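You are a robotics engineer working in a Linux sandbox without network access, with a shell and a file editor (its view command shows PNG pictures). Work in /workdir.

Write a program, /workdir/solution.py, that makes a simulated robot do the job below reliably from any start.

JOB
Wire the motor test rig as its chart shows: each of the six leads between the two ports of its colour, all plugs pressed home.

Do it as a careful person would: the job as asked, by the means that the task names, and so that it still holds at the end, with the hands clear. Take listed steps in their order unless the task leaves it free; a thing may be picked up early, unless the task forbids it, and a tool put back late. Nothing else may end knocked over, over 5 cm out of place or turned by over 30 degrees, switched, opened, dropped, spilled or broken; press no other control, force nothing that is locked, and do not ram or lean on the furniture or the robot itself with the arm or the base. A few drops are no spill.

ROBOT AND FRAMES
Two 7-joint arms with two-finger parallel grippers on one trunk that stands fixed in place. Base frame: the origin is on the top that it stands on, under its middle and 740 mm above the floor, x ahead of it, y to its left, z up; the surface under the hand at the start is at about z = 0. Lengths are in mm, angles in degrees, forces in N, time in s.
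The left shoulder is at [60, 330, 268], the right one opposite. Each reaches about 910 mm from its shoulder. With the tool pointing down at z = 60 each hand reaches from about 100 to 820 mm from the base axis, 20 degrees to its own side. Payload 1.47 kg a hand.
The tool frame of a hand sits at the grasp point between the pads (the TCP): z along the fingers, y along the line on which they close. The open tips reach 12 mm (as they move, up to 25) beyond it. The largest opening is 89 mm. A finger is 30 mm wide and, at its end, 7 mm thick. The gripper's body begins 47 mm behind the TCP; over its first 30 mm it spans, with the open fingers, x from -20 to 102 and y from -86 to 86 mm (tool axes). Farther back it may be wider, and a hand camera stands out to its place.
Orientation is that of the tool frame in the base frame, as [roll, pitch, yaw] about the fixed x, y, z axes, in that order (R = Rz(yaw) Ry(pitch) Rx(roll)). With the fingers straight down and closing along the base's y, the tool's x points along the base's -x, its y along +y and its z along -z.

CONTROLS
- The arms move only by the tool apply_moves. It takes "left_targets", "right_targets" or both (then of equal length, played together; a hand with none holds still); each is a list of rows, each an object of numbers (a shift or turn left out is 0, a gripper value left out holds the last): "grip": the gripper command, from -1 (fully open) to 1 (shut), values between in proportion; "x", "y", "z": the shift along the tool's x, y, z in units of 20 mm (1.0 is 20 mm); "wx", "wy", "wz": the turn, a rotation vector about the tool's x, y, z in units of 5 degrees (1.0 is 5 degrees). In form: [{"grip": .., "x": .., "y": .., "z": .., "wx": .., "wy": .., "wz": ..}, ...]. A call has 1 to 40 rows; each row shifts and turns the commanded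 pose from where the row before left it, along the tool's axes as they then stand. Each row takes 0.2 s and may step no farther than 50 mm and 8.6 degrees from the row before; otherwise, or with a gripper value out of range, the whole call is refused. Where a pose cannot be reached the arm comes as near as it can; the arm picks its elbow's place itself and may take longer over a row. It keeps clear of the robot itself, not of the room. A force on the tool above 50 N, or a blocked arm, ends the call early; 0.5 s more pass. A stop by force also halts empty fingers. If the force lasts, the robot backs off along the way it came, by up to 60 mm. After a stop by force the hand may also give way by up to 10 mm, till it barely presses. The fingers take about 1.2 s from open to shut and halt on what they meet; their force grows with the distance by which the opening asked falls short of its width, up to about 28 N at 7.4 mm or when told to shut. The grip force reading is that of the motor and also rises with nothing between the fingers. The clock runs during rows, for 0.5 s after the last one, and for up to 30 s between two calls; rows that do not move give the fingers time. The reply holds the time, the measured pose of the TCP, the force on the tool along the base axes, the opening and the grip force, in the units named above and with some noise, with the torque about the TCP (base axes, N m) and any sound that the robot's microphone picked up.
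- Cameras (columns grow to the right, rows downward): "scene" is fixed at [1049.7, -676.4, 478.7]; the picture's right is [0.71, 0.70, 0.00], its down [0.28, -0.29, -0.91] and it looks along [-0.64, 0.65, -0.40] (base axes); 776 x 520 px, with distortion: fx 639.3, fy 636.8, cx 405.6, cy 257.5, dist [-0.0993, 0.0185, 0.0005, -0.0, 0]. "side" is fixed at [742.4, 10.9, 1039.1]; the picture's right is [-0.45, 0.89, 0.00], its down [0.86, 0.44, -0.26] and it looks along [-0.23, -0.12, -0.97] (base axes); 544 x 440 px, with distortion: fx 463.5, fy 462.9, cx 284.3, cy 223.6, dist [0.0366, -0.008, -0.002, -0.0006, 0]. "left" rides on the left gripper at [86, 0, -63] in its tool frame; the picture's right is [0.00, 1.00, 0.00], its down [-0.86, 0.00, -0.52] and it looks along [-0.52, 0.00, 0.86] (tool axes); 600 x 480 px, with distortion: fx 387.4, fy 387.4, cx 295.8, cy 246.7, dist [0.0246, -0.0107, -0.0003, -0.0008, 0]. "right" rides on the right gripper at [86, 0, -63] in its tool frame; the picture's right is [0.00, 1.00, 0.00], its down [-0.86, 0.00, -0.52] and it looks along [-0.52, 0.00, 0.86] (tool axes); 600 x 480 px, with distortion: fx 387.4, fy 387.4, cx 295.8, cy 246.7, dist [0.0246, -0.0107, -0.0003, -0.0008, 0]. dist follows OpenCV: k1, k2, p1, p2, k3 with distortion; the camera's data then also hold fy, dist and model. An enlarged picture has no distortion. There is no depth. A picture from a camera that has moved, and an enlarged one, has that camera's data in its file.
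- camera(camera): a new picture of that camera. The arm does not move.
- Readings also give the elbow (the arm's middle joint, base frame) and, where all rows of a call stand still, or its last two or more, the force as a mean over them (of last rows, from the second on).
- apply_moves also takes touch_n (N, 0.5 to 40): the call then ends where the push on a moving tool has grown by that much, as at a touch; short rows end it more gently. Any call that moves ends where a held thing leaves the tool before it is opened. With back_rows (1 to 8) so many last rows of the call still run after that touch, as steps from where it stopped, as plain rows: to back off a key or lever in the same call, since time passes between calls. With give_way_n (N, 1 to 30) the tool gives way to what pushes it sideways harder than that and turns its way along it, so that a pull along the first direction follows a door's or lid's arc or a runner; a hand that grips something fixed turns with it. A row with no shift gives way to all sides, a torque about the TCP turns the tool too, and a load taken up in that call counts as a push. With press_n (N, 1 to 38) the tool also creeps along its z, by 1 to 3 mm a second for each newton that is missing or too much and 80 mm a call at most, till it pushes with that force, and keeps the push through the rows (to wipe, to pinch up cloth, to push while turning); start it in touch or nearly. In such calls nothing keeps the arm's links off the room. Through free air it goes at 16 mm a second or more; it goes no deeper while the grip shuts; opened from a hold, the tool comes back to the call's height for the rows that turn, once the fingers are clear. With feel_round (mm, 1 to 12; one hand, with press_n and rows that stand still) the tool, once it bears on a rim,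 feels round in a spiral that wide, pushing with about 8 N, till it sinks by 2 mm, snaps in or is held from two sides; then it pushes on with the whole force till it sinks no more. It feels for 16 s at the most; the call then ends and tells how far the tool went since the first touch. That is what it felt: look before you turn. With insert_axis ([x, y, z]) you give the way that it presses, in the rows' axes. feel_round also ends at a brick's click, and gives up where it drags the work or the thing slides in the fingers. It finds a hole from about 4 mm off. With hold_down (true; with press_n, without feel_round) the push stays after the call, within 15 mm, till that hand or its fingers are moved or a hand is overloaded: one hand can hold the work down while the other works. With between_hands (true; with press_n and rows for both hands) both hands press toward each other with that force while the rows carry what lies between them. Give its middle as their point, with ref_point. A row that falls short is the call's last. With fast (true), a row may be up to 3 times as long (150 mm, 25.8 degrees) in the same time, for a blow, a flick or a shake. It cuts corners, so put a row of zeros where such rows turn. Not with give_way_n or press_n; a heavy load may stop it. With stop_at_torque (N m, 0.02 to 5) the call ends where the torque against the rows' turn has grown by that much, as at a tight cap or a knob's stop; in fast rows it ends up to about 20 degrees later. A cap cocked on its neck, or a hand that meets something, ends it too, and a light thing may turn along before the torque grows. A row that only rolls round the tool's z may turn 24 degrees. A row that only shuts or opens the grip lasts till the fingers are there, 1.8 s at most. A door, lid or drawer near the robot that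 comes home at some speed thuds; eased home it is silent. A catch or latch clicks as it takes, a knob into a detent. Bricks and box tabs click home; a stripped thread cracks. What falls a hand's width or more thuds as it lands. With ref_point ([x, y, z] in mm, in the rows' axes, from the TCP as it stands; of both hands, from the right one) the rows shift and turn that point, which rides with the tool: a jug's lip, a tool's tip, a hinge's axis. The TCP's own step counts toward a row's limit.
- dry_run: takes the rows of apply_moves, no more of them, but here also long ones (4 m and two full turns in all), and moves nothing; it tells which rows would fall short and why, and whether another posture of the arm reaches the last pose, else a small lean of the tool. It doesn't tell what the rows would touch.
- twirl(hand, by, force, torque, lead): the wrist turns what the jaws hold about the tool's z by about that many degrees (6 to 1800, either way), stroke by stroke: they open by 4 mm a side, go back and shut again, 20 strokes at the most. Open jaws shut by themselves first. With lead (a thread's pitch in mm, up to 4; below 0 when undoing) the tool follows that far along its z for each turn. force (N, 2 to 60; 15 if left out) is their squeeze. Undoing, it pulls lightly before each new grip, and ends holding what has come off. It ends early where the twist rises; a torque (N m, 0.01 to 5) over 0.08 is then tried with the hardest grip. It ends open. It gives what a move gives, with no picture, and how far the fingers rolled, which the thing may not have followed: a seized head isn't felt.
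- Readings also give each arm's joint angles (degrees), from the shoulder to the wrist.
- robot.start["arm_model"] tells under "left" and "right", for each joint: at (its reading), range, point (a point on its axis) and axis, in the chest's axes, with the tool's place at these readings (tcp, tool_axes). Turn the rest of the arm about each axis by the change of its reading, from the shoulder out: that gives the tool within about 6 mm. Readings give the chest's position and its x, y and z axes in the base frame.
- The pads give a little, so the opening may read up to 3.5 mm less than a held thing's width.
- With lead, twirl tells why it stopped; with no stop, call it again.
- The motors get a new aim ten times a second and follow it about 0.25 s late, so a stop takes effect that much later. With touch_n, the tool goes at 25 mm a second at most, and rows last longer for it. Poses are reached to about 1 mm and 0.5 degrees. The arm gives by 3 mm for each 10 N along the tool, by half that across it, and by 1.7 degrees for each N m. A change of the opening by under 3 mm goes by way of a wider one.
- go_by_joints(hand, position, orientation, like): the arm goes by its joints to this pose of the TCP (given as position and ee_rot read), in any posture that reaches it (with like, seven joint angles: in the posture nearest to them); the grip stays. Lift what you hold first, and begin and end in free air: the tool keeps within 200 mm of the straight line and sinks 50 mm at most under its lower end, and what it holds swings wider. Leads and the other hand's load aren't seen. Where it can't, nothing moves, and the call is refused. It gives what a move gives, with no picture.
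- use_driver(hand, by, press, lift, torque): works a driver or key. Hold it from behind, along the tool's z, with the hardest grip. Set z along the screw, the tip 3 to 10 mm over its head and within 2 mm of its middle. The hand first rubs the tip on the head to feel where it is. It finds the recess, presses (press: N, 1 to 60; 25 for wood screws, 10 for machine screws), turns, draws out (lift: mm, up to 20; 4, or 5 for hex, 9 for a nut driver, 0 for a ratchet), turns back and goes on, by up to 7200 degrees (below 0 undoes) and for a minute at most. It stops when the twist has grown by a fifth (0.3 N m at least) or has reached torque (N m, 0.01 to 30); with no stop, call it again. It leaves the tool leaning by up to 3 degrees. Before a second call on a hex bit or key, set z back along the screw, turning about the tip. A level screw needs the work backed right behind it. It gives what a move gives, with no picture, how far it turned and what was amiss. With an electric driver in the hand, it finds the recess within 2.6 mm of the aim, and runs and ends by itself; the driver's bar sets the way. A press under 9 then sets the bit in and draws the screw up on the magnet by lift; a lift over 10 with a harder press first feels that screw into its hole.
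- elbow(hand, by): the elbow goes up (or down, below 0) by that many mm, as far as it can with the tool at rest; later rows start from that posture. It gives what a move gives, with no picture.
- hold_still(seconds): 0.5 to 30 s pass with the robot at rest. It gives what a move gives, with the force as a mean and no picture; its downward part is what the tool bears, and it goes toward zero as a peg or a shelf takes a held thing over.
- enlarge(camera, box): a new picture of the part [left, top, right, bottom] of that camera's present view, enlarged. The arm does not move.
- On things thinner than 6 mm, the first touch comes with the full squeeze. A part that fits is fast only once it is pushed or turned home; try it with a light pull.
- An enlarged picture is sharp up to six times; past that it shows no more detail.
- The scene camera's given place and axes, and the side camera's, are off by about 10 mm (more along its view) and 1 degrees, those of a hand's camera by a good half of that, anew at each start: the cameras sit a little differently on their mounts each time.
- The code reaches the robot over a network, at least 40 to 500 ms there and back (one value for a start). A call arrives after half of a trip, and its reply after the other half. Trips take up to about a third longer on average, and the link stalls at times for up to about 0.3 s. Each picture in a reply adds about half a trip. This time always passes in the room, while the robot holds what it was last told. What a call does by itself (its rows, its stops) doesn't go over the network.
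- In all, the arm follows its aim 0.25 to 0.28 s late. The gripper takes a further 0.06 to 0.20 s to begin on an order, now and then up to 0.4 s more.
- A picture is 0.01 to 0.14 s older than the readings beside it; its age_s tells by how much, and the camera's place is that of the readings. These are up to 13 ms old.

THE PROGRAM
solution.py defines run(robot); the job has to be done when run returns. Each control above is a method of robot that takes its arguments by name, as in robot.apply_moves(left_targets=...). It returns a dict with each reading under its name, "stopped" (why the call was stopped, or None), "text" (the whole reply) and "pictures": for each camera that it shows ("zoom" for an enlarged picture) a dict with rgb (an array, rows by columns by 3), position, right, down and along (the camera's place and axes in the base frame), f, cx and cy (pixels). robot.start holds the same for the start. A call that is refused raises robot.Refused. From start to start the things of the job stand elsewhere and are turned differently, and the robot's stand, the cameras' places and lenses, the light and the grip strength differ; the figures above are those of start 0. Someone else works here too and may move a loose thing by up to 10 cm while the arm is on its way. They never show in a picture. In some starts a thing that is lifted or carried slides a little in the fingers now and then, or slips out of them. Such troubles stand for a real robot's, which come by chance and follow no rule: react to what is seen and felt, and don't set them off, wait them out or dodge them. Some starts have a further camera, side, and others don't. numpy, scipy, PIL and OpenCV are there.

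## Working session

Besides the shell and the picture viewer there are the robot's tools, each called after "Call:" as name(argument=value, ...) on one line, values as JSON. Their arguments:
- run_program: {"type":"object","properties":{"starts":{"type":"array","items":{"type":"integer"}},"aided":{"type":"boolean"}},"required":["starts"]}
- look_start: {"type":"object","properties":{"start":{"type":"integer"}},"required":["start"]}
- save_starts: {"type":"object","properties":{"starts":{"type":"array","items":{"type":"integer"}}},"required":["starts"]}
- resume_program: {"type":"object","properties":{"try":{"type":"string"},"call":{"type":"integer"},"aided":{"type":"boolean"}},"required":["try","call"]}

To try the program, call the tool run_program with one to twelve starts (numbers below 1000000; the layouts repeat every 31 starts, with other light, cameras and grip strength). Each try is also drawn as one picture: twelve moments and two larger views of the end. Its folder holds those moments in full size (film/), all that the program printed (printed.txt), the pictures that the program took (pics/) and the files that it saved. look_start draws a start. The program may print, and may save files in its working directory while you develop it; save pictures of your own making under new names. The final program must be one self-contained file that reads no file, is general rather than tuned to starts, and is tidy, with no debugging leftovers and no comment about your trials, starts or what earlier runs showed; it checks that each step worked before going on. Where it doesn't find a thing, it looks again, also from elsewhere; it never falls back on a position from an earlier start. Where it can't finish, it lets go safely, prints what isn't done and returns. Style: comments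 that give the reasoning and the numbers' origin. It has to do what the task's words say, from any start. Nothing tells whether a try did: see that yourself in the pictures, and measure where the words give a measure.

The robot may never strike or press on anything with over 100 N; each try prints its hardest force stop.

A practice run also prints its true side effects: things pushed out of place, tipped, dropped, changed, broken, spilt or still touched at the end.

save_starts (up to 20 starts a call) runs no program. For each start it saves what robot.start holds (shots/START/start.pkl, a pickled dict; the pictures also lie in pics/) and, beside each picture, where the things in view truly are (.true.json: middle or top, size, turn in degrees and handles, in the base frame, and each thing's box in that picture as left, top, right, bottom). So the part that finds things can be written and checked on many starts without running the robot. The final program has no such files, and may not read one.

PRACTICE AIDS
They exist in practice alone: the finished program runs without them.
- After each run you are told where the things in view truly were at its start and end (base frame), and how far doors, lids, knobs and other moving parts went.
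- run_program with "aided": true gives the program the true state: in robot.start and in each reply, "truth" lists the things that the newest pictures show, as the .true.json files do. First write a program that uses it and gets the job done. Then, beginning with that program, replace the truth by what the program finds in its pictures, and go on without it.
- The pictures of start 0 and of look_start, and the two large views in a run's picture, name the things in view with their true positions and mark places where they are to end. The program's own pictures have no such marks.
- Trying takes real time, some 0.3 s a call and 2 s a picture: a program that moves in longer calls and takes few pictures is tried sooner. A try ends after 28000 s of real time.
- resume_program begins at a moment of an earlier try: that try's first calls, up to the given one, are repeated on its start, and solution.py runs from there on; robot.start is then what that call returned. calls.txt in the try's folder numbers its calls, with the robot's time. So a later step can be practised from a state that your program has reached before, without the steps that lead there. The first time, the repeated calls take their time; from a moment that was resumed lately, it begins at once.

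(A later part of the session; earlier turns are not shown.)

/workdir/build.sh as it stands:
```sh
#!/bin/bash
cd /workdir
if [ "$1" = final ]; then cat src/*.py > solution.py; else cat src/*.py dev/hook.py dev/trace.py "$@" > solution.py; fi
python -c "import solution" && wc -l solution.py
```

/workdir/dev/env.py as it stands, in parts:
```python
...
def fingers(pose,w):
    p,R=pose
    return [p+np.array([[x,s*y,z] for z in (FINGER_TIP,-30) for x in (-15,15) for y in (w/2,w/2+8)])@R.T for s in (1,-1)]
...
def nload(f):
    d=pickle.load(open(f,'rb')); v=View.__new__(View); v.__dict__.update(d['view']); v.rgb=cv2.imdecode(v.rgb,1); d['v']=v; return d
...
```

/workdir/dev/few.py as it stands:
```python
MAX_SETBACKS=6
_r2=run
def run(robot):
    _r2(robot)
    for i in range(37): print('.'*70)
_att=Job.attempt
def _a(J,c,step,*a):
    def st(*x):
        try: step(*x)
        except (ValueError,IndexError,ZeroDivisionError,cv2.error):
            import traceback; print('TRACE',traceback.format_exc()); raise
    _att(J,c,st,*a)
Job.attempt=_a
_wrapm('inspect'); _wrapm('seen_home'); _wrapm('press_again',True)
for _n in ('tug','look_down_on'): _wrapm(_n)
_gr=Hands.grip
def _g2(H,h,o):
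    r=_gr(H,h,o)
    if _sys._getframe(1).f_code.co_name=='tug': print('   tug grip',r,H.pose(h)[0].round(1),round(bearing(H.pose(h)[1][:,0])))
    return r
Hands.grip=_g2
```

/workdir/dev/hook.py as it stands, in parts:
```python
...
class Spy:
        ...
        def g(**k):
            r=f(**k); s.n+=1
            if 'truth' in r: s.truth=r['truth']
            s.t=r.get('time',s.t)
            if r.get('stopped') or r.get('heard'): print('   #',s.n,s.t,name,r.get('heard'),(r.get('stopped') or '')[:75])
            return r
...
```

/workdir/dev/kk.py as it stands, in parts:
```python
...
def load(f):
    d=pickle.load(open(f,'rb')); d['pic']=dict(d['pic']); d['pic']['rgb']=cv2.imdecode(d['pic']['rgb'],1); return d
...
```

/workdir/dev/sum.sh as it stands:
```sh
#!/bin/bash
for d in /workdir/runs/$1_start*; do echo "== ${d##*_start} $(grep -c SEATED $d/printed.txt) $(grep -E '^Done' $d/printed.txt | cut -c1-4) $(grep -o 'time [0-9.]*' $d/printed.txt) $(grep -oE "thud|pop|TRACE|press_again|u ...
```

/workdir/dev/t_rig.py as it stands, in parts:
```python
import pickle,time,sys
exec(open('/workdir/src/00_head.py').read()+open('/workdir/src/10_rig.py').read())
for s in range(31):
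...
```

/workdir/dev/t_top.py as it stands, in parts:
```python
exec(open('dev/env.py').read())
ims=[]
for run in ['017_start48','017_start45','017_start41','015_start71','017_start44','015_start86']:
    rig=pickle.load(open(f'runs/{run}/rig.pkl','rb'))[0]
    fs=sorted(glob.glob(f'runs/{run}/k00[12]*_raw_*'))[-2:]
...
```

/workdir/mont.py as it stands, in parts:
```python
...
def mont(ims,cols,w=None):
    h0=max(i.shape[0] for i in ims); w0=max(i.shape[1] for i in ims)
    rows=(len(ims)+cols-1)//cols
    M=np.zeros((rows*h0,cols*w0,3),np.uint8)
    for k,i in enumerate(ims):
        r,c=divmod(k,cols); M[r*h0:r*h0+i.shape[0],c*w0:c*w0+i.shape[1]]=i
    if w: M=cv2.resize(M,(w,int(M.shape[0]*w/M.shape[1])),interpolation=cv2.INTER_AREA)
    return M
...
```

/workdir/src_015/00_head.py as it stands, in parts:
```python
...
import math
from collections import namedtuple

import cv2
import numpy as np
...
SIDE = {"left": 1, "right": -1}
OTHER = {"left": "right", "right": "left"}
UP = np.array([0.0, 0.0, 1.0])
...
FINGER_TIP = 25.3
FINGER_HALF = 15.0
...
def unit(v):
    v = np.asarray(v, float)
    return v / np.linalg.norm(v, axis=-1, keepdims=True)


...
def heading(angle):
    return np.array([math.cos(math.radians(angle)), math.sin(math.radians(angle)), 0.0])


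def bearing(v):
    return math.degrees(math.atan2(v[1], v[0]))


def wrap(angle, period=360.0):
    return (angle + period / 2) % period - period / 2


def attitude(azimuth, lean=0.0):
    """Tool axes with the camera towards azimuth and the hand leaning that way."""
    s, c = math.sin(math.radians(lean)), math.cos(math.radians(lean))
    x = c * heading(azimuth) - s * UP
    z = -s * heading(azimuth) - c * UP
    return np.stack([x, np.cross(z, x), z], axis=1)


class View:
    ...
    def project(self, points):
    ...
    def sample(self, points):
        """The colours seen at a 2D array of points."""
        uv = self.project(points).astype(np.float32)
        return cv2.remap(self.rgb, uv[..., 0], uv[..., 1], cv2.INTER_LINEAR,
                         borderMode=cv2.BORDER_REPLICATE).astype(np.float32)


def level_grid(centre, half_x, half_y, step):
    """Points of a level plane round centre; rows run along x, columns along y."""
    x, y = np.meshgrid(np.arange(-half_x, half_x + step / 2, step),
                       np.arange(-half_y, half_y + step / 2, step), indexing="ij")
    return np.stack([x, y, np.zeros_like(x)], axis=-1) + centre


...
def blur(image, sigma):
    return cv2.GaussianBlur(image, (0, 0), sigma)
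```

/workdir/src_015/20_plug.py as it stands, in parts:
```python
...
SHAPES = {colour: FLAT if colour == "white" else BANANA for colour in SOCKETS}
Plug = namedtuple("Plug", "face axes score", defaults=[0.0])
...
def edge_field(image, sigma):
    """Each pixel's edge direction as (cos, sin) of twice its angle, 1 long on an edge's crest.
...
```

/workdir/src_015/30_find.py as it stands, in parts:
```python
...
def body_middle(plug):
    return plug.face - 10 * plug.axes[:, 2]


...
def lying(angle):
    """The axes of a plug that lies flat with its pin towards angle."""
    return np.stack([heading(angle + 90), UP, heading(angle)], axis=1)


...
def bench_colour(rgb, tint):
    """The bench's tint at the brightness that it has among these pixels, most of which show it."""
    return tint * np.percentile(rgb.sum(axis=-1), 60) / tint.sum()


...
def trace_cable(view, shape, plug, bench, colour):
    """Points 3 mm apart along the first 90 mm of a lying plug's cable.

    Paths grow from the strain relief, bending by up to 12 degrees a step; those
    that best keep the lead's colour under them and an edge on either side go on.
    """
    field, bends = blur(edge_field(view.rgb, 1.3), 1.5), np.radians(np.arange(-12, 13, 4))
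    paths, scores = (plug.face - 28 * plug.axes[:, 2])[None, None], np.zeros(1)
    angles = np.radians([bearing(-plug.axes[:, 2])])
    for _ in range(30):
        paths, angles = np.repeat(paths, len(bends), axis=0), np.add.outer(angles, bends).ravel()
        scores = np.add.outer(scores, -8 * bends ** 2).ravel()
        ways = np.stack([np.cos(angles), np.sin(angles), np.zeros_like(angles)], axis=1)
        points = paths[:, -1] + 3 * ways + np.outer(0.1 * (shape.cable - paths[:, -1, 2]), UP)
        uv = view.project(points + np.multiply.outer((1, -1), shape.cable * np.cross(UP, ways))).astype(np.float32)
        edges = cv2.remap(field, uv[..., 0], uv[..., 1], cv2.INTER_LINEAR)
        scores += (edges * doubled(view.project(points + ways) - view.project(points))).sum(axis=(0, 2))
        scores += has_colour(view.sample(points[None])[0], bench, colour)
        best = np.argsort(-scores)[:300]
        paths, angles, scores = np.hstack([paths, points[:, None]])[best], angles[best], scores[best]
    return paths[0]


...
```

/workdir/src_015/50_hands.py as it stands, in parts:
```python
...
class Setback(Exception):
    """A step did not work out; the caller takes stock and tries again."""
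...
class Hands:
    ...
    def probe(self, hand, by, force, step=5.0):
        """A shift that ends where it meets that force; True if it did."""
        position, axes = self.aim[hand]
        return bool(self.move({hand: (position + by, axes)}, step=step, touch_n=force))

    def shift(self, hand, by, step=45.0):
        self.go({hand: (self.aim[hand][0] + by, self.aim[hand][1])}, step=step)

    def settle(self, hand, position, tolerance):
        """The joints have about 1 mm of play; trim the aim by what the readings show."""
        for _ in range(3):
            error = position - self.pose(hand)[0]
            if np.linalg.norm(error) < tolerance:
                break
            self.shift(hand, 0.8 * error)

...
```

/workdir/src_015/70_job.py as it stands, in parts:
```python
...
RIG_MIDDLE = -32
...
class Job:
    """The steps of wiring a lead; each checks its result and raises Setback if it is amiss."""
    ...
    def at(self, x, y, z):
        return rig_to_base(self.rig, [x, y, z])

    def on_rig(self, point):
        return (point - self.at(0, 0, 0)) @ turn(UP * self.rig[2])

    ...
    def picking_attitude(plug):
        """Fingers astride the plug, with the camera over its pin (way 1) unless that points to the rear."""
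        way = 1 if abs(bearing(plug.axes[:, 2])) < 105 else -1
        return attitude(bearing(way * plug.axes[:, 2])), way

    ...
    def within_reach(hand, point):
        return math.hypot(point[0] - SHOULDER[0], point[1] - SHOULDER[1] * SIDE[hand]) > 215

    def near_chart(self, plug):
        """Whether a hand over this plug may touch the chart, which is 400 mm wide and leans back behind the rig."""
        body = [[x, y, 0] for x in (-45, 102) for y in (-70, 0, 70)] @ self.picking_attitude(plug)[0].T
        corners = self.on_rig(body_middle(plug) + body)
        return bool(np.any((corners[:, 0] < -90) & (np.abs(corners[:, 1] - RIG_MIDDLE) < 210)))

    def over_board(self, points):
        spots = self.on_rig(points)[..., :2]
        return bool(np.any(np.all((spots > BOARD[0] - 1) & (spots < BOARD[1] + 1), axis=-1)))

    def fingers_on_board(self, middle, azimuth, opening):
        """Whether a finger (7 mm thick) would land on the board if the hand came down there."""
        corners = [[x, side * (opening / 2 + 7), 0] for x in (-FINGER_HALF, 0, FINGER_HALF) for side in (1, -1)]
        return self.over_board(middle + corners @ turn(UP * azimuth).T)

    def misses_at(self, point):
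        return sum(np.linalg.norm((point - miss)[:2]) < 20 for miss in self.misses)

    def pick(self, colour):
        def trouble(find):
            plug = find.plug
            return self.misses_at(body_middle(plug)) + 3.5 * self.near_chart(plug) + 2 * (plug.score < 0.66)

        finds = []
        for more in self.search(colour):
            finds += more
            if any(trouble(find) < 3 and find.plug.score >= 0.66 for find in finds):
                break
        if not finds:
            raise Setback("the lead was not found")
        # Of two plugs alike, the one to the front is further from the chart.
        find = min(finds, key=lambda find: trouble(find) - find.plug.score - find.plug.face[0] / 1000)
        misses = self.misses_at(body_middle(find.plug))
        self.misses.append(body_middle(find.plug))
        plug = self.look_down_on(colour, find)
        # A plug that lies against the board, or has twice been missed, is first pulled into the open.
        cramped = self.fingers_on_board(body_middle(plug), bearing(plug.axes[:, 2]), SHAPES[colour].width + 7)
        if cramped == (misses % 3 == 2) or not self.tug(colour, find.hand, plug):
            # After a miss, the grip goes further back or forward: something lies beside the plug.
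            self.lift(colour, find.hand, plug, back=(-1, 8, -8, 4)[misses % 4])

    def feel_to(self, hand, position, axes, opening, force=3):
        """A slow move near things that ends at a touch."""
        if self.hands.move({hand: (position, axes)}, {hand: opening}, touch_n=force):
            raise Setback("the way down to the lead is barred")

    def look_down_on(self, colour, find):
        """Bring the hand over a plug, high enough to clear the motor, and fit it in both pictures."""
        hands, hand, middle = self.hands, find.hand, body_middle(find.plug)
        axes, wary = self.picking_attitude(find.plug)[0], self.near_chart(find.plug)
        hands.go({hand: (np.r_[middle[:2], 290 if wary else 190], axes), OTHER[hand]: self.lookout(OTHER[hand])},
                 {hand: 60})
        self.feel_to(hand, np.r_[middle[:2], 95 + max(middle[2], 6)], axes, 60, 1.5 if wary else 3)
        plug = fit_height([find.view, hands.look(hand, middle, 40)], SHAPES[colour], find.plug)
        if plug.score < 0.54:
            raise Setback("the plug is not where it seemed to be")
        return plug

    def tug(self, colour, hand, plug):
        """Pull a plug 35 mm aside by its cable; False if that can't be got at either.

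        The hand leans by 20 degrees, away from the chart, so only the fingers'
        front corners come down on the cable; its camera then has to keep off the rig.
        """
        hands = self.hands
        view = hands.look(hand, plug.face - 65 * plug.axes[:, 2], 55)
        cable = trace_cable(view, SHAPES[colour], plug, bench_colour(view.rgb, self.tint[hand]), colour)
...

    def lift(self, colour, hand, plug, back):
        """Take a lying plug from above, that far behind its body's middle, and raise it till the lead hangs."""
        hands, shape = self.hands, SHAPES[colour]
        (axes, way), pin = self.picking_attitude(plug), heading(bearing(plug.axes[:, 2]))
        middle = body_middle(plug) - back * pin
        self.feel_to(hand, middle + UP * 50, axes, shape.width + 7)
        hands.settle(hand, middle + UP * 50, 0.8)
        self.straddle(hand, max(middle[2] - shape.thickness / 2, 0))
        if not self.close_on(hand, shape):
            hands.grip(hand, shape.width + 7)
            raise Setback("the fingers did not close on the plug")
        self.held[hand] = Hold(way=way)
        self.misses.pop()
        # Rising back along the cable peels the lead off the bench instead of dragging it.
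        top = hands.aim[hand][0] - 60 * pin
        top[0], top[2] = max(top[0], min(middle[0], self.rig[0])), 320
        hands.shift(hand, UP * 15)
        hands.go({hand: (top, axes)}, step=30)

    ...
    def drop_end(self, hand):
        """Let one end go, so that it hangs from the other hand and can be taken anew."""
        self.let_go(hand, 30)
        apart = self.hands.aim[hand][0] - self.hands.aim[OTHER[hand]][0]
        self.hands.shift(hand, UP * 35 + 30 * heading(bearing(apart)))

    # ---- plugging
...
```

View /workdir/v/a.png

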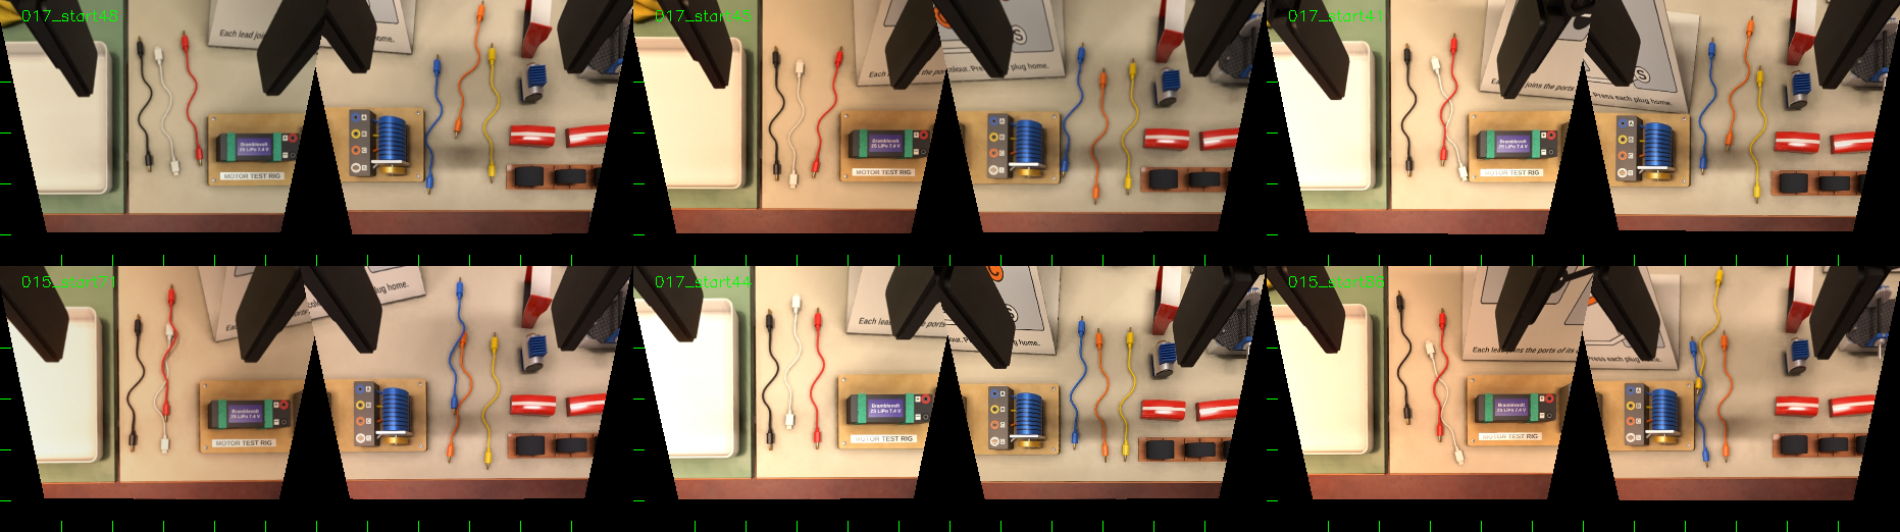

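```bash
cd /workdir && grep -h "look_down_on" runs/01[57]_start*/printed.txt | sed -E 's/.*look_down_on ([a-z]+) .* s([0-9.]+)\) -> P\(\[(.*)\] pin.* s([0-9.]+)\)/\4 \2 \1 \3/' | sort -n | head -14; grep -B4 -A3 "not where it seemed" runs/017_start52/printed.txt | cut -c1-220; echo; grep -B9 -A6 thud runs/017_start43/printed.txt | cut -c1-200; echo; grep -B7 -A3 "does not sit" runs/017_start50/printed.txt | cut -c1-200;  grep -A22 "unplug" runs/017_start50/printed.txt | cut -c1-200
```

```text
0.56 0.63 blue 343.1 540.9  36.5 
0.57 0.77 white  520.4 -337.2    3.1 
0.58 0.65 blue 343.1 541.3  35.1 
0.61 0.65 blue 342.9 541.6  34.9 
0.62 0.75 white  526.  -292.5    4.7 
0.63 0.76 white  574.6 -345.5    2.2 
0.64 0.83 black  485.5 -343.5    9.2 
0.65 0.82 black  531.3 -355.6    3.3 
0.66 0.71 white  502.4 -308.7    2.9 
0.66 0.81 black  539.  -402.     4.8 
0.66 0.83 black  432.4 -347.7    3.  
0.66 0.85 black  455.5 -388.1    3.9 
0.66 0.86 black  535.1 -352.5    4.5 
0.67 0.79 black  463.2 -284.8    4.3 
   156 press_home blue left 114 -> True 
   SEATED blue left [ 0.3  0.1 -1.1] [-7.4  2.6 20.7] 230.5
>> 160 235.6 pick black elb 559 539
   163 spot right black [ 479.  -353.7    6. ] 140 [6] -> [rightP([ 537.1 -399.1   -3.8] pin[ 1.   -0.03 -0.04] w88 s0.84)] 
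black lead: the plug is not where it seemed to be
>> 168 252.6 pick black elb 560 559
   172 spot right black [ 479.  -353.7    6. ] 140 [6] -> [rightP([ 537.7 -398.4    1.4] pin[ 1.    0.02 -0.03] w91 s0.73), rightP([ 517.9 -400.1   -2.6] pin[-1.    0.02  0.06] w-91 s0.65)] 
   175 look_down_on black rightP([ 537.7 -398.4    1.4] pin[ 1.    0.02 -0.03] w91 s0.73) -> P([ 540.5 -401.3    5. ] pin[ 1.   -0.03 -0.  ] w88 s0.69) 

   375 spot right white [ 427.5 -302.6    6. ] 140 [6] -> [rightP([ 510.6 -313.3    4.4] pin[ 1.    0.02 -0.  ] w91 s0.73)] 
   378 look_down_on white rightP([ 510.6 -313.3    4.4] pin[ 1.    0.02 -0.  ] w91 s0.73) -> P([ 510.7 -312.4    5.2] pin[1.   0.01 0.06] w90 s0.79) 
   # 381 554.8 apply_moves None stopped in row 11 (right hand): the force on the tool changed by as much as
   382 straddle right 0 -> None (array([ 501.8, -312.4,    0. ]), 20.6)
   383 close_on right  -> True 14.4
>> 385 561.3 hand_over white right elb 539 510
   393 present white right  -40 -> P([ 376.1 -282.5  128.9] pin[ 0.02 -0.05 -1.  ] w-19 s0.74) 
   399 close_on left  -> True 14.2
>> 399 594.5 drop_end right elb 450 516
   # 400 595.7 apply_moves thud 
>> 401 596.7 hand_over white left elb 450 519
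   409 present white left  0 -> P([ 405.2 -212.    80.5] pin[-0.    0.09 -1.  ] w169 s0.75) 
   413 close_on right  -> True 14.2
>> 413 628.4 plug_in white right elb 503 527
   417 measure white right -> P([461.9 -13.   63.6] pin[ 0.   -0.01 -1.  ] w-87 s0.67) inhand [ 0.9  0.3 -1.2] [ 0.    0.01 -0.  ]
   # 421 645.1 apply_moves snap stopped in row 10 (right hand): it sank and bears again, or is held from tw

   279 enter yellow right -> None (np.float64(9.4), array([-2.2, -0.3,  3.1]))
   # 280 483.0 apply_moves snap 
   282 press_home yellow right 216 -> True 
   SEATED yellow right [0.7 0.  0.1] [-7.4 -4.7 19.2] 485.3
>> 286 490.9 plug_in yellow left elb 517 549
   289 measure yellow left -> P([466.8  66.1  55.3] pin[-0.02  0.07 -1.  ] w-36 s0.49) inhand [11.9 -1.2  0.9] [ 0.05 -0.04 -0.03]
>> 289 492.5 drop_end left elb 528 523
yellow lead: the plug does not sit right in the fingers
>> 294 509.2 unplug yellow right elb 557 535
>> 296 515.7 grip_standing yellow right 0 elb 553 524
   301 close_on right  -> True 12.4
   # 302 527.1 apply_moves pop 
>> 303 531.1 hand_over yellow right elb 553 549
   311 present yellow right  15 -> P([471.6 171.   69.6] pin[ 0.17 -0.29 -0.94] w22 s0.87) 
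   317 close_on left  -> True 12.7
>> 317 557.7 plug_in yellow right elb 532 501
   321 measure yellow right -> P([481.6 -27.6  57.3] pin[ 0.24 -0.6  -0.77] w-153 s0.81) inhand [8.5 1.1 2.2] [ 0.45  0.07 -0.5 ]
>> 321 562.5 drop_end right elb 518 516
yellow lead: the plug does not sit right in the fingers
>> 326 577.8 hand_over yellow left elb 539 549
   334 present yellow left  -15 -> P([ 507.  -269.6  128.2] pin[-0.08  0.53 -0.85] w5 s0.89) 
   340 close_on right  -> True 13.1
>> 294 509.2 unplug yellow right elb 557 535
>> 296 515.7 grip_standing yellow right 0 elb 553 524
   301 close_on right  -> True 12.4
   # 302 527.1 apply_moves pop 
>> 303 531.1 hand_over yellow right elb 553 549
   311 present yellow right  15 -> P([471.6 171.   69.6] pin[ 0.17 -0.29 -0.94] w22 s0.87) 
   317 close_on left  -> True 12.7
>> 317 557.7 plug_in yellow right elb 532 501
   321 measure yellow right -> P([481.6 -27.6  57.3] pin[ 0.24 -0.6  -0.77] w-153 s0.81) inhand [8.5 1.1 2.2] [ 0.45  0.07 -0.5 ]
>> 321 562.5 drop_end right elb 518 516
yellow lead: the plug does not sit right in the fingers
>> 326 577.8 hand_over yellow left elb 539 549
   334 present yellow left  -15 -> P([ 507.  -269.6  128.2] pin[-0.08  0.53 -0.85] w5 s0.89) 
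   340 close_on right  -> True 13.1
>> 340 606.1 plug_in yellow right elb 405 475
   344 measure yellow right -> P([476.1 -17.5  62.2] pin[ 0.01  0.02 -1.  ] w-149 s0.78) inhand [-0.5 -0.7  2.6] [-0.01 -0.02  0.  ]
   349 enter yellow right -> None (np.float64(10.0), array([ 0.3, -0.1,  3.4]))
   # 350 622.6 apply_moves snap 
   352 press_home yellow right 274 -> True 
   SEATED yellow right [0.9 0.8 0.1] [-4.7 -3.4 17.4] 625.0
>> 356 630.7 plug_in yellow left elb 517 544
   359 measure yellow left -> P([458.   52.7  61.8] pin[ 0.02  0.   -1.  ] w-27 s0.81) inhand [-5.  -0.9  4. ] [ 0.01  0.01 -0.  ]
   364 enter yellow left -> None (np.float64(9.5), array([-1.7,  1.2,  3.5]))
```

```bash
cd /workdir && python - <<'EOF'
s=open('src/70_job.py').read()
a=s.index('        # A plug that lies against the board, or has twice been missed')
b=s.index('    def feel_to(')
s=s[:a]+'''        # A plug that lies against the board is first pulled into the open; after a miss, the other way is tried.
        cramped = self.fingers_on_board(body_middle(plug), bearing(plug.axes[:, 2]), SHAPES[colour].width + 7)
        if cramped == (misses % 2 == 1) or not self.tug(colour, find.hand, plug):
            # After a miss, the grip goes further back or forward: something lies beside the plug.
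            self.lift(colour, find.hand, plug, back=(-1, 8, -8)[misses % 3])

'''+s[b:]
s=s.replace('''        if plug.score < 0.54:
            raise Setback("the plug is not where it seemed to be")''','''        # What stands high beside the rig is more likely part of another thing, so it has to fit better.
        if plug.score < (0.68 if plug.face[2] > 20 and not self.over_board(plug.face) else 0.54):
            raise Setback("the plug is not where it seemed to be")''')
a=s.index('    def tug(self')
b=s.index('    def lift(self')
s=s[:a]+'''    def cable_grip(self, colour, hand, plug):
        """Where fingers open by 14 mm can straddle a plug's cable, and from which azimuth; None if nowhere.

        The hand leans by 20 degrees, away from the chart, so only the fingers'
        front corners come down on the cable; its camera then has to keep off the rig.
        """
        view = self.hands.look(hand, plug.face - 75 * plug.axes[:, 2], 65)
        cable = trace_cable(view, SHAPES[colour], plug, bench_colour(view.rgb, self.tint[hand]), colour)
        options = []
        for number, skew, aside in product(range(4, len(cable) - 2), range(-20, 21, 10), (0, 2, -2)):
            azimuth = wrap(bearing(cable[number - 2] - cable[number + 2]), 180) + skew
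            spot, ahead = cable[number] + aside * heading(azimuth + 90), heading(azimuth)
            if self.within_reach(hand, spot + 60 * ahead) and not self.over_board(spot + 110 * ahead) and not (
                    self.fingers_on_board(spot - 10 * ahead, azimuth, 15)):
                # Best near the plug, which then follows the hand, and squarely astride.
                cost = number / 15 + abs(skew) / 20 + abs(aside) / 4 + 2 * self.misses_at(spot)
                options.append((cost, spot, azimuth))
        return min(options, key=lambda option: option[0])[1:] if options else None

    def way_into_the_open(self, hand, plug):
        """The shift, up to 40 by 60 mm, that takes a plug to the barest bench with room for the fingers."""
        middle = body_middle(plug)
        top = self.hands.look(hand, middle, 100).sample(level_grid(middle, 65, 85, 1.0))
        clutter = cv2.blur(np.linalg.norm(edge_field(top, 0.8), axis=-1), (40, 44))

        def cost(shift):
            moved = plug._replace(face=plug.face + shift)
            x, y, _ = self.on_rig(middle + shift)
            # The bench ends 150 mm in front of the rig's origin and 370 mm to the right of its middle.
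            faults = (x > 120, abs(y - RIG_MIDDLE) > 345, self.near_chart(moved), np.linalg.norm(shift) < 15,
                      self.fingers_on_board(middle + shift, bearing(plug.axes[:, 2]), 35),
                      not self.within_reach(hand, moved.face))
            return sum(faults) + clutter[65 + int(shift[0]), 85 + int(shift[1])] + np.linalg.norm(shift) / 1000

        return min(level_grid(np.zeros(3), 40, 60, 5).reshape(-1, 3), key=cost)

    def tug(self, colour, hand, plug):
        """Move a plug into the open by its cable; False if that can't be got at either."""
        hands, grip = self.hands, self.cable_grip(colour, hand, plug)
        if grip is None:
            return False
        (spot, azimuth), shift = grip, self.way_into_the_open(hand, plug)
        self.misses.append(spot)
        self.setbacks += 1
        axes = attitude(azimuth, 20)
        position = np.r_[spot[:2], 0] + 4 * heading(azimuth) - axes @ [FINGER_HALF, 0, FINGER_TIP]
        self.feel_to(hand, position + UP * 80, axes, 14)
        self.feel_to(hand, position + UP * 30, axes, 14)
        hands.settle(hand, position + UP * 30, 0.8)
        hands.probe(hand, -UP * 36, 3)
        hands.shift(hand, UP * 0.8)
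        if 1.5 < hands.grip(hand, 0) < 9:
            # 22 mm up, the plug passes over the others.
            hands.shift(hand, UP * 22)
            hands.probe(hand, shift, 5)
            hands.probe(hand, -UP * 20, 3)
        hands.grip(hand, 14)
        hands.shift(hand, UP * 150)
        return True

'''+s[b:]
s=s.replace('''        """Let one end go, so that it hangs from the other hand and can be taken anew."""
''','''        """Let one end go, so that it hangs from the other hand and can be taken anew."""
        if not self.held[hand].plug:
            # This end comes from high up and will hang some 180 mm below the other hand: it should not strike the bench.
            self.hands.shift(OTHER[hand], UP * max(220 - self.hands.aim[OTHER[hand]][0][2], 1))
''')
open('src/70_job.py','w').write(s)
s=open('src/30_find.py').read()
s=s.replace("first 90 mm of","first 110 mm of").replace("    for _ in range(30):\n        paths","    for _ in range(37):\n        paths")
open('src/30_find.py','w').write(s)
s=open('src/00_head.py').read()
s=s.replace("from collections import namedtuple\n","from collections import namedtuple\nfrom itertools import product\n")
open('src/00_head.py','w').write(s)
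s=open('dev/few.py').read()
s=s.replace("for _n in ('tug','look_down_on')","for _n in ('tug','look_down_on','cable_grip','way_into_the_open')")
open('dev/few.py','w').write(s)
EOF
cat > dev/t_tug.py <<'EOF'
exec(open('dev/env.py').read())
for _f in sorted(glob.glob('/workdir/src/[5-7]*.py')): exec(open(_f).read())
import re
ims=[]
class FH:
    def look(s,hand,p,half): return s.far if half>80 else s.near
for run,n,col,hand in [('017_start45',97,'blue','left'),('017_start48',164,'blue','left'),('017_start48',23,'red','right'),('017_start48',95,'red','right')]:
    f=glob.glob(f'runs/{run}/k{n:04d}*')[0]; d=nload(f); v=d['v']
    t=open(f'runs/{run}/printed.txt').read()
    m=[x for x in re.findall(r'(\d+) look_down_on (\w+) .*-> P\(\[(.*?)\] pin\[(.*?)\]',t) if int(x[0])==n-1][0]
    face=np.array(m[2].split(),float); pin=unit(np.array(m[3].split(),float))
    plug=Plug(face,lying(bearing(pin)))
    rig=pickle.load(open(f'runs/{run}/rig.pkl','rb'))[0]
    H=FH(); H.near=v; H.far=nload(glob.glob(f'runs/{run}/k{n-5:04d}*')[0])['v']
    J=Job(H,rig); J.tint[hand]=np.median(v.rgb.reshape(-1,3),axis=0)
    t0=time.time(); g=J.cable_grip(col,hand,plug); sh=J.way_into_the_open(hand,plug); print(run,g and (J.on_rig(g[0]),g[1]),sh,time.time()-t0)
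    im=H.far.rgb[:,:,::-1].copy()
    for p,c in ((g[0],(0,255,0)),(body_middle(plug)+sh,(255,0,255))):
        u,w=H.far.project(p); cv2.circle(im,(int(u),int(w)),6,c,2)
    ims.append(im)
    top=H.far.sample(level_grid(body_middle(plug),65,85,1.0)); e=np.linalg.norm(edge_field(top,0.8),axis=-1)
    ims.append(cv2.resize(cv2.cvtColor((e[::-1,::-1]*255).clip(0,255).astype(np.uint8),cv2.COLOR_GRAY2BGR),im.shape[1::-1]))
cv2.imwrite('v/a.png',mont(ims,4,1800))
EOF
python dev/t_tug.py
```

```text
017_start45 (array([ 22.97, 204.37,   3.88]), -9.049976575761988) [40. 25.  0.] 0.13193917274475098
017_start48 (array([ 54.41, 204.44,   3.62]), -3.5876891034144904) [20. 45.  0.] 0.1326584815979004
017_start48 (array([   8.81, -276.07,    3.68]), 6.479971305436337) [-40. -35.   0.] 0.12955856323242188
017_start48 (array([  19.81, -307.7 ,    3.42]), 1.1944289077345758) [40. 20.  0.] 0.13172698020935059
```

View /workdir/v/a.png

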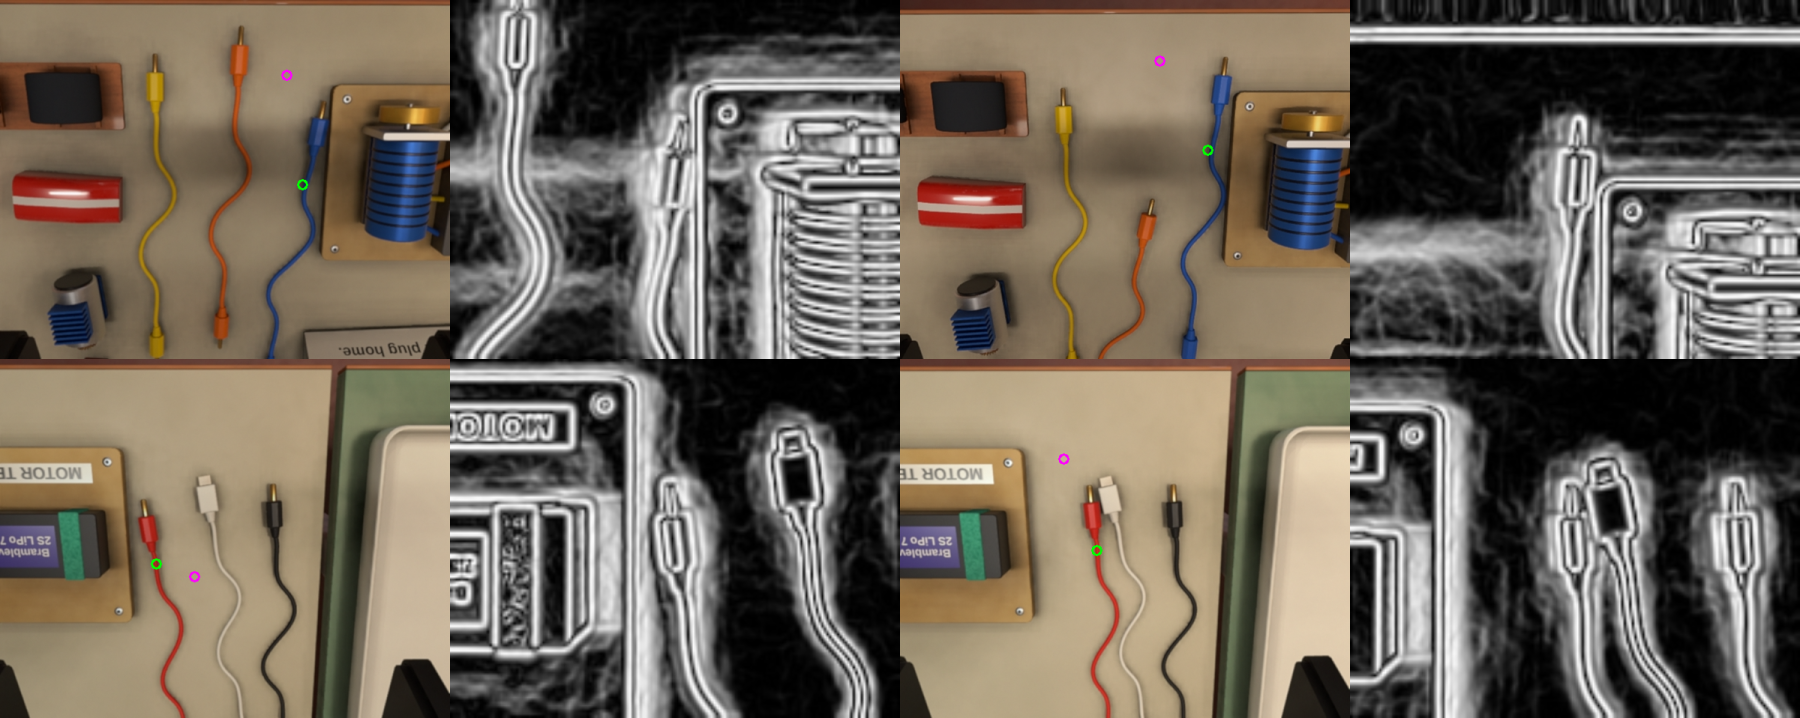

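```bash
cd /workdir && python - <<'EOF'
s=open('src/70_job.py').read()
s=s.replace('''        clutter = cv2.blur(np.linalg.norm(edge_field(top, 0.8), axis=-1), (40, 44))
''','''        # Things have rims of 12 % contrast or more within 2 mm; the hand's shadow is softer.
        rims = cv2.morphologyEx(np.log(top + 25), cv2.MORPH_GRADIENT, np.ones((3, 3))).max(axis=-1) > 0.12
        clutter = cv2.blur(rims.astype(np.float32), (40, 44))
''')
open('src/70_job.py','w').write(s)
s=open('dev/t_tug.py').read()
s=s.replace("e=np.linalg.norm(edge_field(top,0.8),axis=-1)","e=1.0*(cv2.morphologyEx(np.log(top + 25), cv2.MORPH_GRADIENT, np.ones((3, 3))).max(axis=-1) > 0.12)")
open('dev/t_tug.py','w').write(s)
EOF
python dev/t_tug.py
cat > dev/force.py <<'EOF'
# forces rarely used paths: rear plugs, and pressing again
_ins=Job.inspect; _cnt=[0]
def _i2(J):
    d=_ins(J); _cnt[0]+=1
    return sorted(J.home) if _cnt[0]==1 else d
Job.inspect=_i2
_spot=Job.spot
def _s2(J,hand,colour,centre,half,heights):
    fs=_spot(J,hand,colour,centre,half,heights)
    rear=[f for f in fs if J.picking_attitude(f.plug)[1]<0 and not J.near_chart(f.plug)]
    if J.setbacks==0 and len(heights)==1 and J.on_rig(centre)[0]>0:
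        more=[f for f in _spot(J,hand,colour,J.at(-160,RIG_MIDDLE+300*SIDE[hand],6),120,[6]) if J.picking_attitude(f.plug)[1]<0 and not J.near_chart(f.plug)]
        if more: print('   FORCED REAR'); return more
    return fs
Job.spot=_s2
EOF
./build.sh dev/few.py dev/force.py
```

```text
017_start45 (array([ 22.97, 204.37,   3.88]), -9.049976575761988) [15. 35.  0.] 0.12550139427185059
017_start48 (array([ 54.41, 204.44,   3.62]), -3.5876891034144904) [ 0. 30.  0.] 0.12920331954956055
017_start48 (array([   8.81, -276.07,    3.68]), 6.479971305436337) [ 40. -15.   0.] 0.12496185302734375
017_start48 (array([  19.81, -307.7 ,    3.42]), 1.1944289077345758) [40. 20.  0.] 0.127061128616333
1646 solution.py
```

View /workdir/v/a.png

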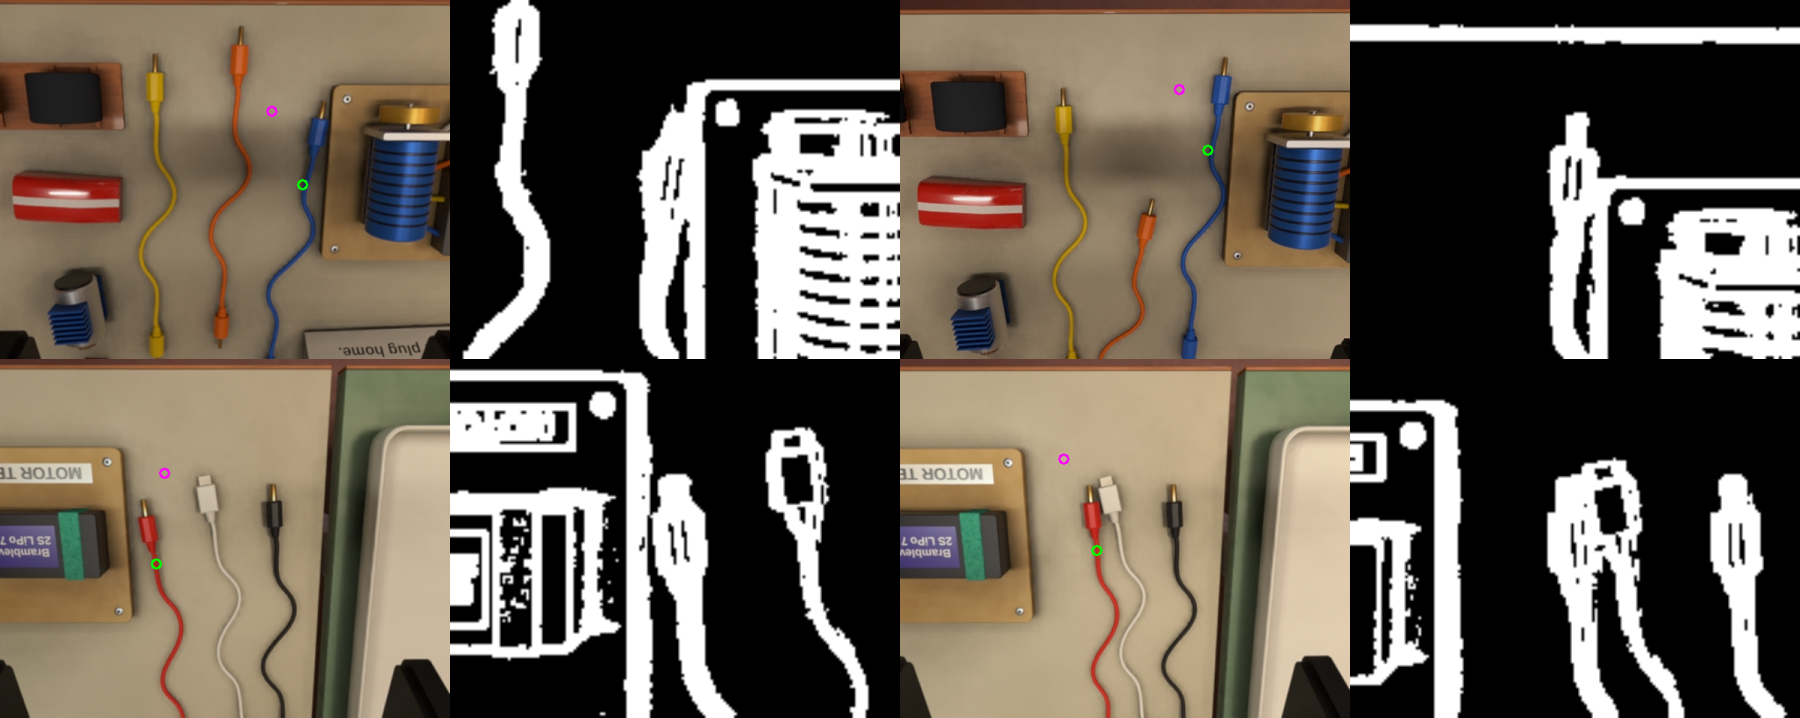

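Call:
run_program(starts=[76,79,102])

```text
start 76: the program ran to its end; ended at 1628 s after 1030 calls; force stops 0; side effects: none; picture: runs/018_start76/film.png
truly, at the start (base frame, mm): red lead middle [412.0, -303.0, 3.0]; red plug middle [520.0, -326.0, 6.0], turned -102.0 degrees; red plug middle [304.0, -280.0, 6.0], turned 78.0 degrees; black lead middle [415.0, -402.0, 3.0]; black plug middle [525.0, -401.0, 6.0], turned -89.0 degrees; black plug middle [304.0, -403.0, 6.0], turned 91.0 degrees; blue lead middle [405.0, 190.0, 3.0]; blue plug middle [514.0, 175.0, 6.0], turned -98.0 degrees; blue plug middle [296.0, 206.0, 6.0], turned 82.0 degrees; yellow lead middle [436.0, 300.0, 3.0]; yellow plug middle [547.0, 296.0, 6.0], turned -92.0 degrees; yellow plug middle [326.0, 305.0, 6.0], turned 88.0 degrees; orange lead middle [455.0, 242.0, 3.0]; orange plug middle [565.0, 235.0, 6.0], turned -93.0 degrees; orange plug middle [344.0, 248.0, 6.0], turned 87.0 degrees; sensor lead middle [434.0, -362.0, 3.0]
truly, at the end (base frame, mm): red lead middle [464.0, -104.0, 75.0]; red plug middle [463.0, -137.0, 45.0], turned -167.0 degrees; red plug middle [450.0, -89.0, 42.0], turned 16.0 degrees; black lead middle [478.0, -111.0, 87.0]; black plug middle [482.0, -89.0, 42.0], turned 14.0 degrees; black plug middle [493.0, -137.0, 45.0], turned -158.0 degrees; blue lead middle [454.0, 24.0, 67.0]; blue plug middle [436.0, 57.0, 40.0], turned 18.0 degrees; blue plug middle [448.0, -21.0, 42.0], turned 174.0 degrees; yellow lead middle [485.0, 22.0, 72.0]; yellow plug middle [478.0, -21.0, 42.0], turned 164.0 degrees; yellow plug middle [464.0, 57.0, 40.0], turned 0.0 degrees; orange lead middle [510.0, 26.0, 65.0]; orange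 plug middle [508.0, -21.0, 42.0], turned 164.0 degrees; orange plug middle [492.0, 57.0, 40.0], turned 3.0 degrees; sensor lead middle [538.0, -330.0, 18.0]
..............
......................................................................
......................................................................
......................................................................
......................................................................
......................................................................
......................................................................
......................................................................
......................................................................
......................................................................
......................................................................
......................................................................
......................................................................
......................................................................
......................................................................
......................................................................
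......................................................................
......................................................................
......................................................................
......................................................................
......................................................................
......................................................................
......................................................................
......................................................................
......................................................................
......................................................................
......................................................................
......................................................................
......................................................................
......................................................................
......................................................................
......................................................................
......................................................................
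......................................................................
......................................................................
......................................................................

start 79: the program ran to its end; ended at 1595 s after 924 calls; force stops 0; side effects: none; picture: runs/018_start79/film.png
truly, at the start (base frame, mm): red lead middle [378.0, -307.0, 3.0]; red plug middle [488.0, -293.0, 6.0], turned -83.0 degrees; red plug middle [269.0, -320.0, 6.0], turned 97.0 degrees; black lead middle [390.0, -398.0, 3.0]; black plug middle [500.0, -391.0, 6.0], turned -86.0 degrees; black plug middle [279.0, -406.0, 6.0], turned 94.0 degrees; blue lead middle [439.0, 184.0, 3.0]; blue plug middle [550.0, 177.0, 6.0], turned -94.0 degrees; blue plug middle [329.0, 191.0, 6.0], turned 86.0 degrees; yellow lead middle [418.0, 293.0, 3.0]; yellow plug middle [529.0, 293.0, 6.0], turned -90.0 degrees; yellow plug middle [308.0, 293.0, 6.0], turned 90.0 degrees; orange lead middle [337.0, 251.0, 3.0]; orange plug middle [445.0, 229.0, 6.0], turned -101.0 degrees; orange plug middle [228.0, 273.0, 6.0], turned 79.0 degrees; sensor lead middle [402.0, -355.0, 3.0]
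truly, at the end (base frame, mm): red lead middle [464.0, -108.0, 71.0]; red plug middle [463.0, -137.0, 45.0], turned -112.0 degrees; red plug middle [450.0, -89.0, 42.0], turned 18.0 degrees; black lead middle [496.0, -114.0, 93.0]; black plug middle [482.0, -89.0, 42.0], turned 16.0 degrees; black plug middle [493.0, -137.0, 45.0], turned 178.0 degrees; blue lead middle [448.0, 27.0, 68.0]; blue plug middle [436.0, 57.0, 40.0], turned 28.0 degrees; blue plug middle [448.0, -21.0, 42.0], turned 176.0 degrees; yellow lead middle [474.0, 28.0, 63.0]; yellow plug middle [464.0, 57.0, 40.0], turned 61.0 degrees; yellow plug middle [478.0, -21.0, 42.0], turned 173.0 degrees; orange lead middle [505.0, 35.0, 63.0]; orange plug middle [492.0, 57.0, 40.0], turned 62.0 degrees; orange plug middle [508.0, -21.0, 42.0], turned 164.0 degrees; sensor lead middle [455.0, 8.0, 74.0]
..............
......................................................................
......................................................................
......................................................................
......................................................................
......................................................................
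......................................................................
......................................................................
......................................................................
......................................................................
......................................................................
......................................................................
......................................................................
......................................................................
......................................................................
......................................................................
......................................................................
......................................................................
......................................................................
......................................................................
......................................................................
......................................................................
......................................................................
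......................................................................
......................................................................
......................................................................
......................................................................
......................................................................
......................................................................
......................................................................
......................................................................
......................................................................
......................................................................
......................................................................
......................................................................
......................................................................

start 102: the program ran to its end; ended at 1662 s after 1040 calls; force stops 0; side effects: none; picture: runs/018_start102/film.png
truly, at the start (base frame, mm): red lead middle [355.0, -284.0, 10.0]; red plug middle [466.0, -291.0, 6.0], turned -93.0 degrees; red plug middle [245.0, -278.0, 6.0], turned 87.0 degrees; black lead middle [413.0, -348.0, 3.0]; black plug middle [523.0, -355.0, 6.0], turned -93.0 degrees; black plug middle [302.0, -342.0, 6.0], turned 87.0 degrees; blue lead middle [347.0, 275.0, 8.0]; blue plug middle [457.0, 269.0, 6.0], turned -93.0 degrees; blue plug middle [237.0, 281.0, 6.0], turned 87.0 degrees; yellow lead middle [452.0, 340.0, 3.0]; yellow plug middle [562.0, 333.0, 6.0], turned -94.0 degrees; yellow plug middle [341.0, 346.0, 6.0], turned 86.0 degrees; orange lead middle [439.0, 284.0, 3.0]; orange plug middle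 [549.0, 261.0, 6.0], turned -97.0 degrees; orange plug middle [330.0, 287.0, 6.0], turned 83.0 degrees; sensor lead middle [422.0, -295.0, 2.0]
truly, at the end (base frame, mm): red lead middle [469.0, -55.0, 73.0]; red plug middle [463.0, -87.0, 45.0], turned -179.0 degrees; red plug middle [450.0, -39.0, 42.0], turned 18.0 degrees; black lead middle [483.0, -66.0, 102.0]; black plug middle [482.0, -39.0, 42.0], turned 16.0 degrees; black plug middle [493.0, -87.0, 45.0], turned -159.0 degrees; blue lead middle [447.0, 71.0, 100.0]; blue plug middle [436.0, 107.0, 40.0], turned 16.0 degrees; blue plug middle [448.0, 29.0, 42.0], turned 163.0 degrees; yellow lead middle [485.0, 72.0, 71.0]; yellow plug middle [478.0, 29.0, 42.0], turned 165.0 degrees; yellow plug middle [464.0, 107.0, 40.0], turned 3.0 degrees; orange lead middle [515.0, 77.0, 44.0]; orange plug middle [508.0, 29.0, 42.0], turned 167.0 degrees; orange plug middle [492.0, 107.0, 40.0], turned -27.0 degrees; sensor lead middle [520.0, 6.0, 40.0]
..............
......................................................................
......................................................................
......................................................................
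......................................................................
......................................................................
......................................................................
......................................................................
......................................................................
......................................................................
......................................................................
......................................................................
......................................................................
......................................................................
......................................................................
......................................................................
......................................................................
......................................................................
......................................................................
......................................................................
......................................................................
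......................................................................
......................................................................
......................................................................
......................................................................
......................................................................
......................................................................
......................................................................
......................................................................
......................................................................
......................................................................
......................................................................
......................................................................
......................................................................
......................................................................
......................................................................
```

```bash
cd /workdir && bash dev/sum.sh 018; for s in 76 79 102; do echo "=== $s"; grep -E "FORCED|tug|cable_grip|way_into" runs/018_start$s/printed.txt | cut -c1-170 | sed -E 's/P\(.*s[0-9.]+\)//' | head -20; done
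```

```text
== 102 16  time 1661.8  34 grip_standing 2 pop 14 press_again 3 unplug 
      1 white lead: the plug is not where it seemed to be
      2 white lead: the hanging plug was not seen
      1 black lead: the way to the standing plug is barred
      1 blue lead: the way to the standing plug is barred
      2 orange lead: the way to the standing plug is barred
      2 red lead: the way to the standing plug is barred
      2 yellow lead: the way to the standing plug is barred
      1 white lead: the way to the standing plug is barred
      1 white lead: the standing plug was missed
      2 white lead: the way to the standing plug is barred
      1 white lead: the standing plug was missed
      3 white lead: the fingers did not close on the plug
== 76 17  time 1627.5  28 grip_standing 10 press_again 
      1 white lead: the plug is not where it seemed to be
      1 white lead: a plug slipped out of the fingers
      2 white lead: the hanging plug was not seen
      1 white lead: a plug slipped out of the fingers
      1 white lead: the hanging plug was not seen
      1 black lead: the way to the standing plug is barred
      2 red lead: the way to the standing plug is barred
      2 white lead: the plug is not where it seemed to be
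      1 white lead: stopped in row 2 (left hand): the arm was blocked (upper arm on something outs
      1 white lead: stopped in row 7 (left hand): the arm was blocked (upper arm on something outs
      6 white lead: a pose was out of reach
== 79 17  time 1594.6  39 grip_standing 1 pop 14 press_again 6 unplug 
      1 yellow lead: the fingers did not close on the plug
      1 black lead: the way to the standing plug is barred
      2 blue lead: the way to the standing plug is barred
      1 orange lead: the way to the standing plug is barred
      2 red lead: the way to the standing plug is barred
      1 yellow lead: the way to the standing plug is barred
      1 white lead: the way to the standing plug is barred
      1 white lead: the standing plug was missed
      6 white lead: the way to the standing plug is barred
=== 76
   101 cable_grip blue left  -> (array([472.89, 183.38,   4.04]), -11.114056246715094) 
   102 way_into_the_open left  -> [40. 25.  0.] 
   tug grip 3.1 [471.8 184.3  30.3] -11
   tug grip 14.0 [511.7 209.3  32.1] -11
   113 tug blue left  -> True 
   FORCED REAR
   FORCED REAR
   FORCED REAR
   FORCED REAR
   848 cable_grip white left  -> (array([415.09, 274.99,   9.87]), 81.70811962543655) 
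   849 way_into_the_open left  -> [35.  0.  0.] 
   tug grip 0.0 [414.5 274.6  32.4] 82
   tug grip 14.0 [414.5 274.6  32.5] 82
   858 tug white left  -> True 
   871 cable_grip white left  -> (array([537.87, 264.88,   3.68]), 7.520991467256778) 
   872 way_into_the_open left  -> [  0. -35.   0.] 
   tug grip 0.0 [536.1 264.8  33.7] 7
   tug grip 14.3 [536.2 264.8  34.1] 7
   880 tug white left  -> True 
=== 79
   26 cable_grip red right  -> (array([ 456.6 , -298.73,    4.71]), 7.041164197641848) 
   27 way_into_the_open right  -> [-30. -30.   0.] 
   tug grip 2.6 [ 455.8 -299.    28.8] 7
   tug grip 14.1 [ 425.6 -330.    31.6] 7
   38 tug red right  -> True 
   120 cable_grip blue left  -> (array([439.53, 183.57,   2.61]), -17.044685912149696) 
   121 way_into_the_open left  -> [ 0. 35.  0.] 
   tug grip 1.6 [439.5 184.5  30.3] -17
   tug grip 13.6 [440.1 220.1  41.3] -17
   134 tug blue left  -> True 
   FORCED REAR
   FORCED REAR
=== 102
   FORCED REAR
   FORCED REAR
   FORCED REAR
   FORCED REAR
   904 cable_grip white left  -> None 
   904 tug white left  -> False 
   1006 cable_grip white left  -> None 
   1006 tug white left  -> False 
```

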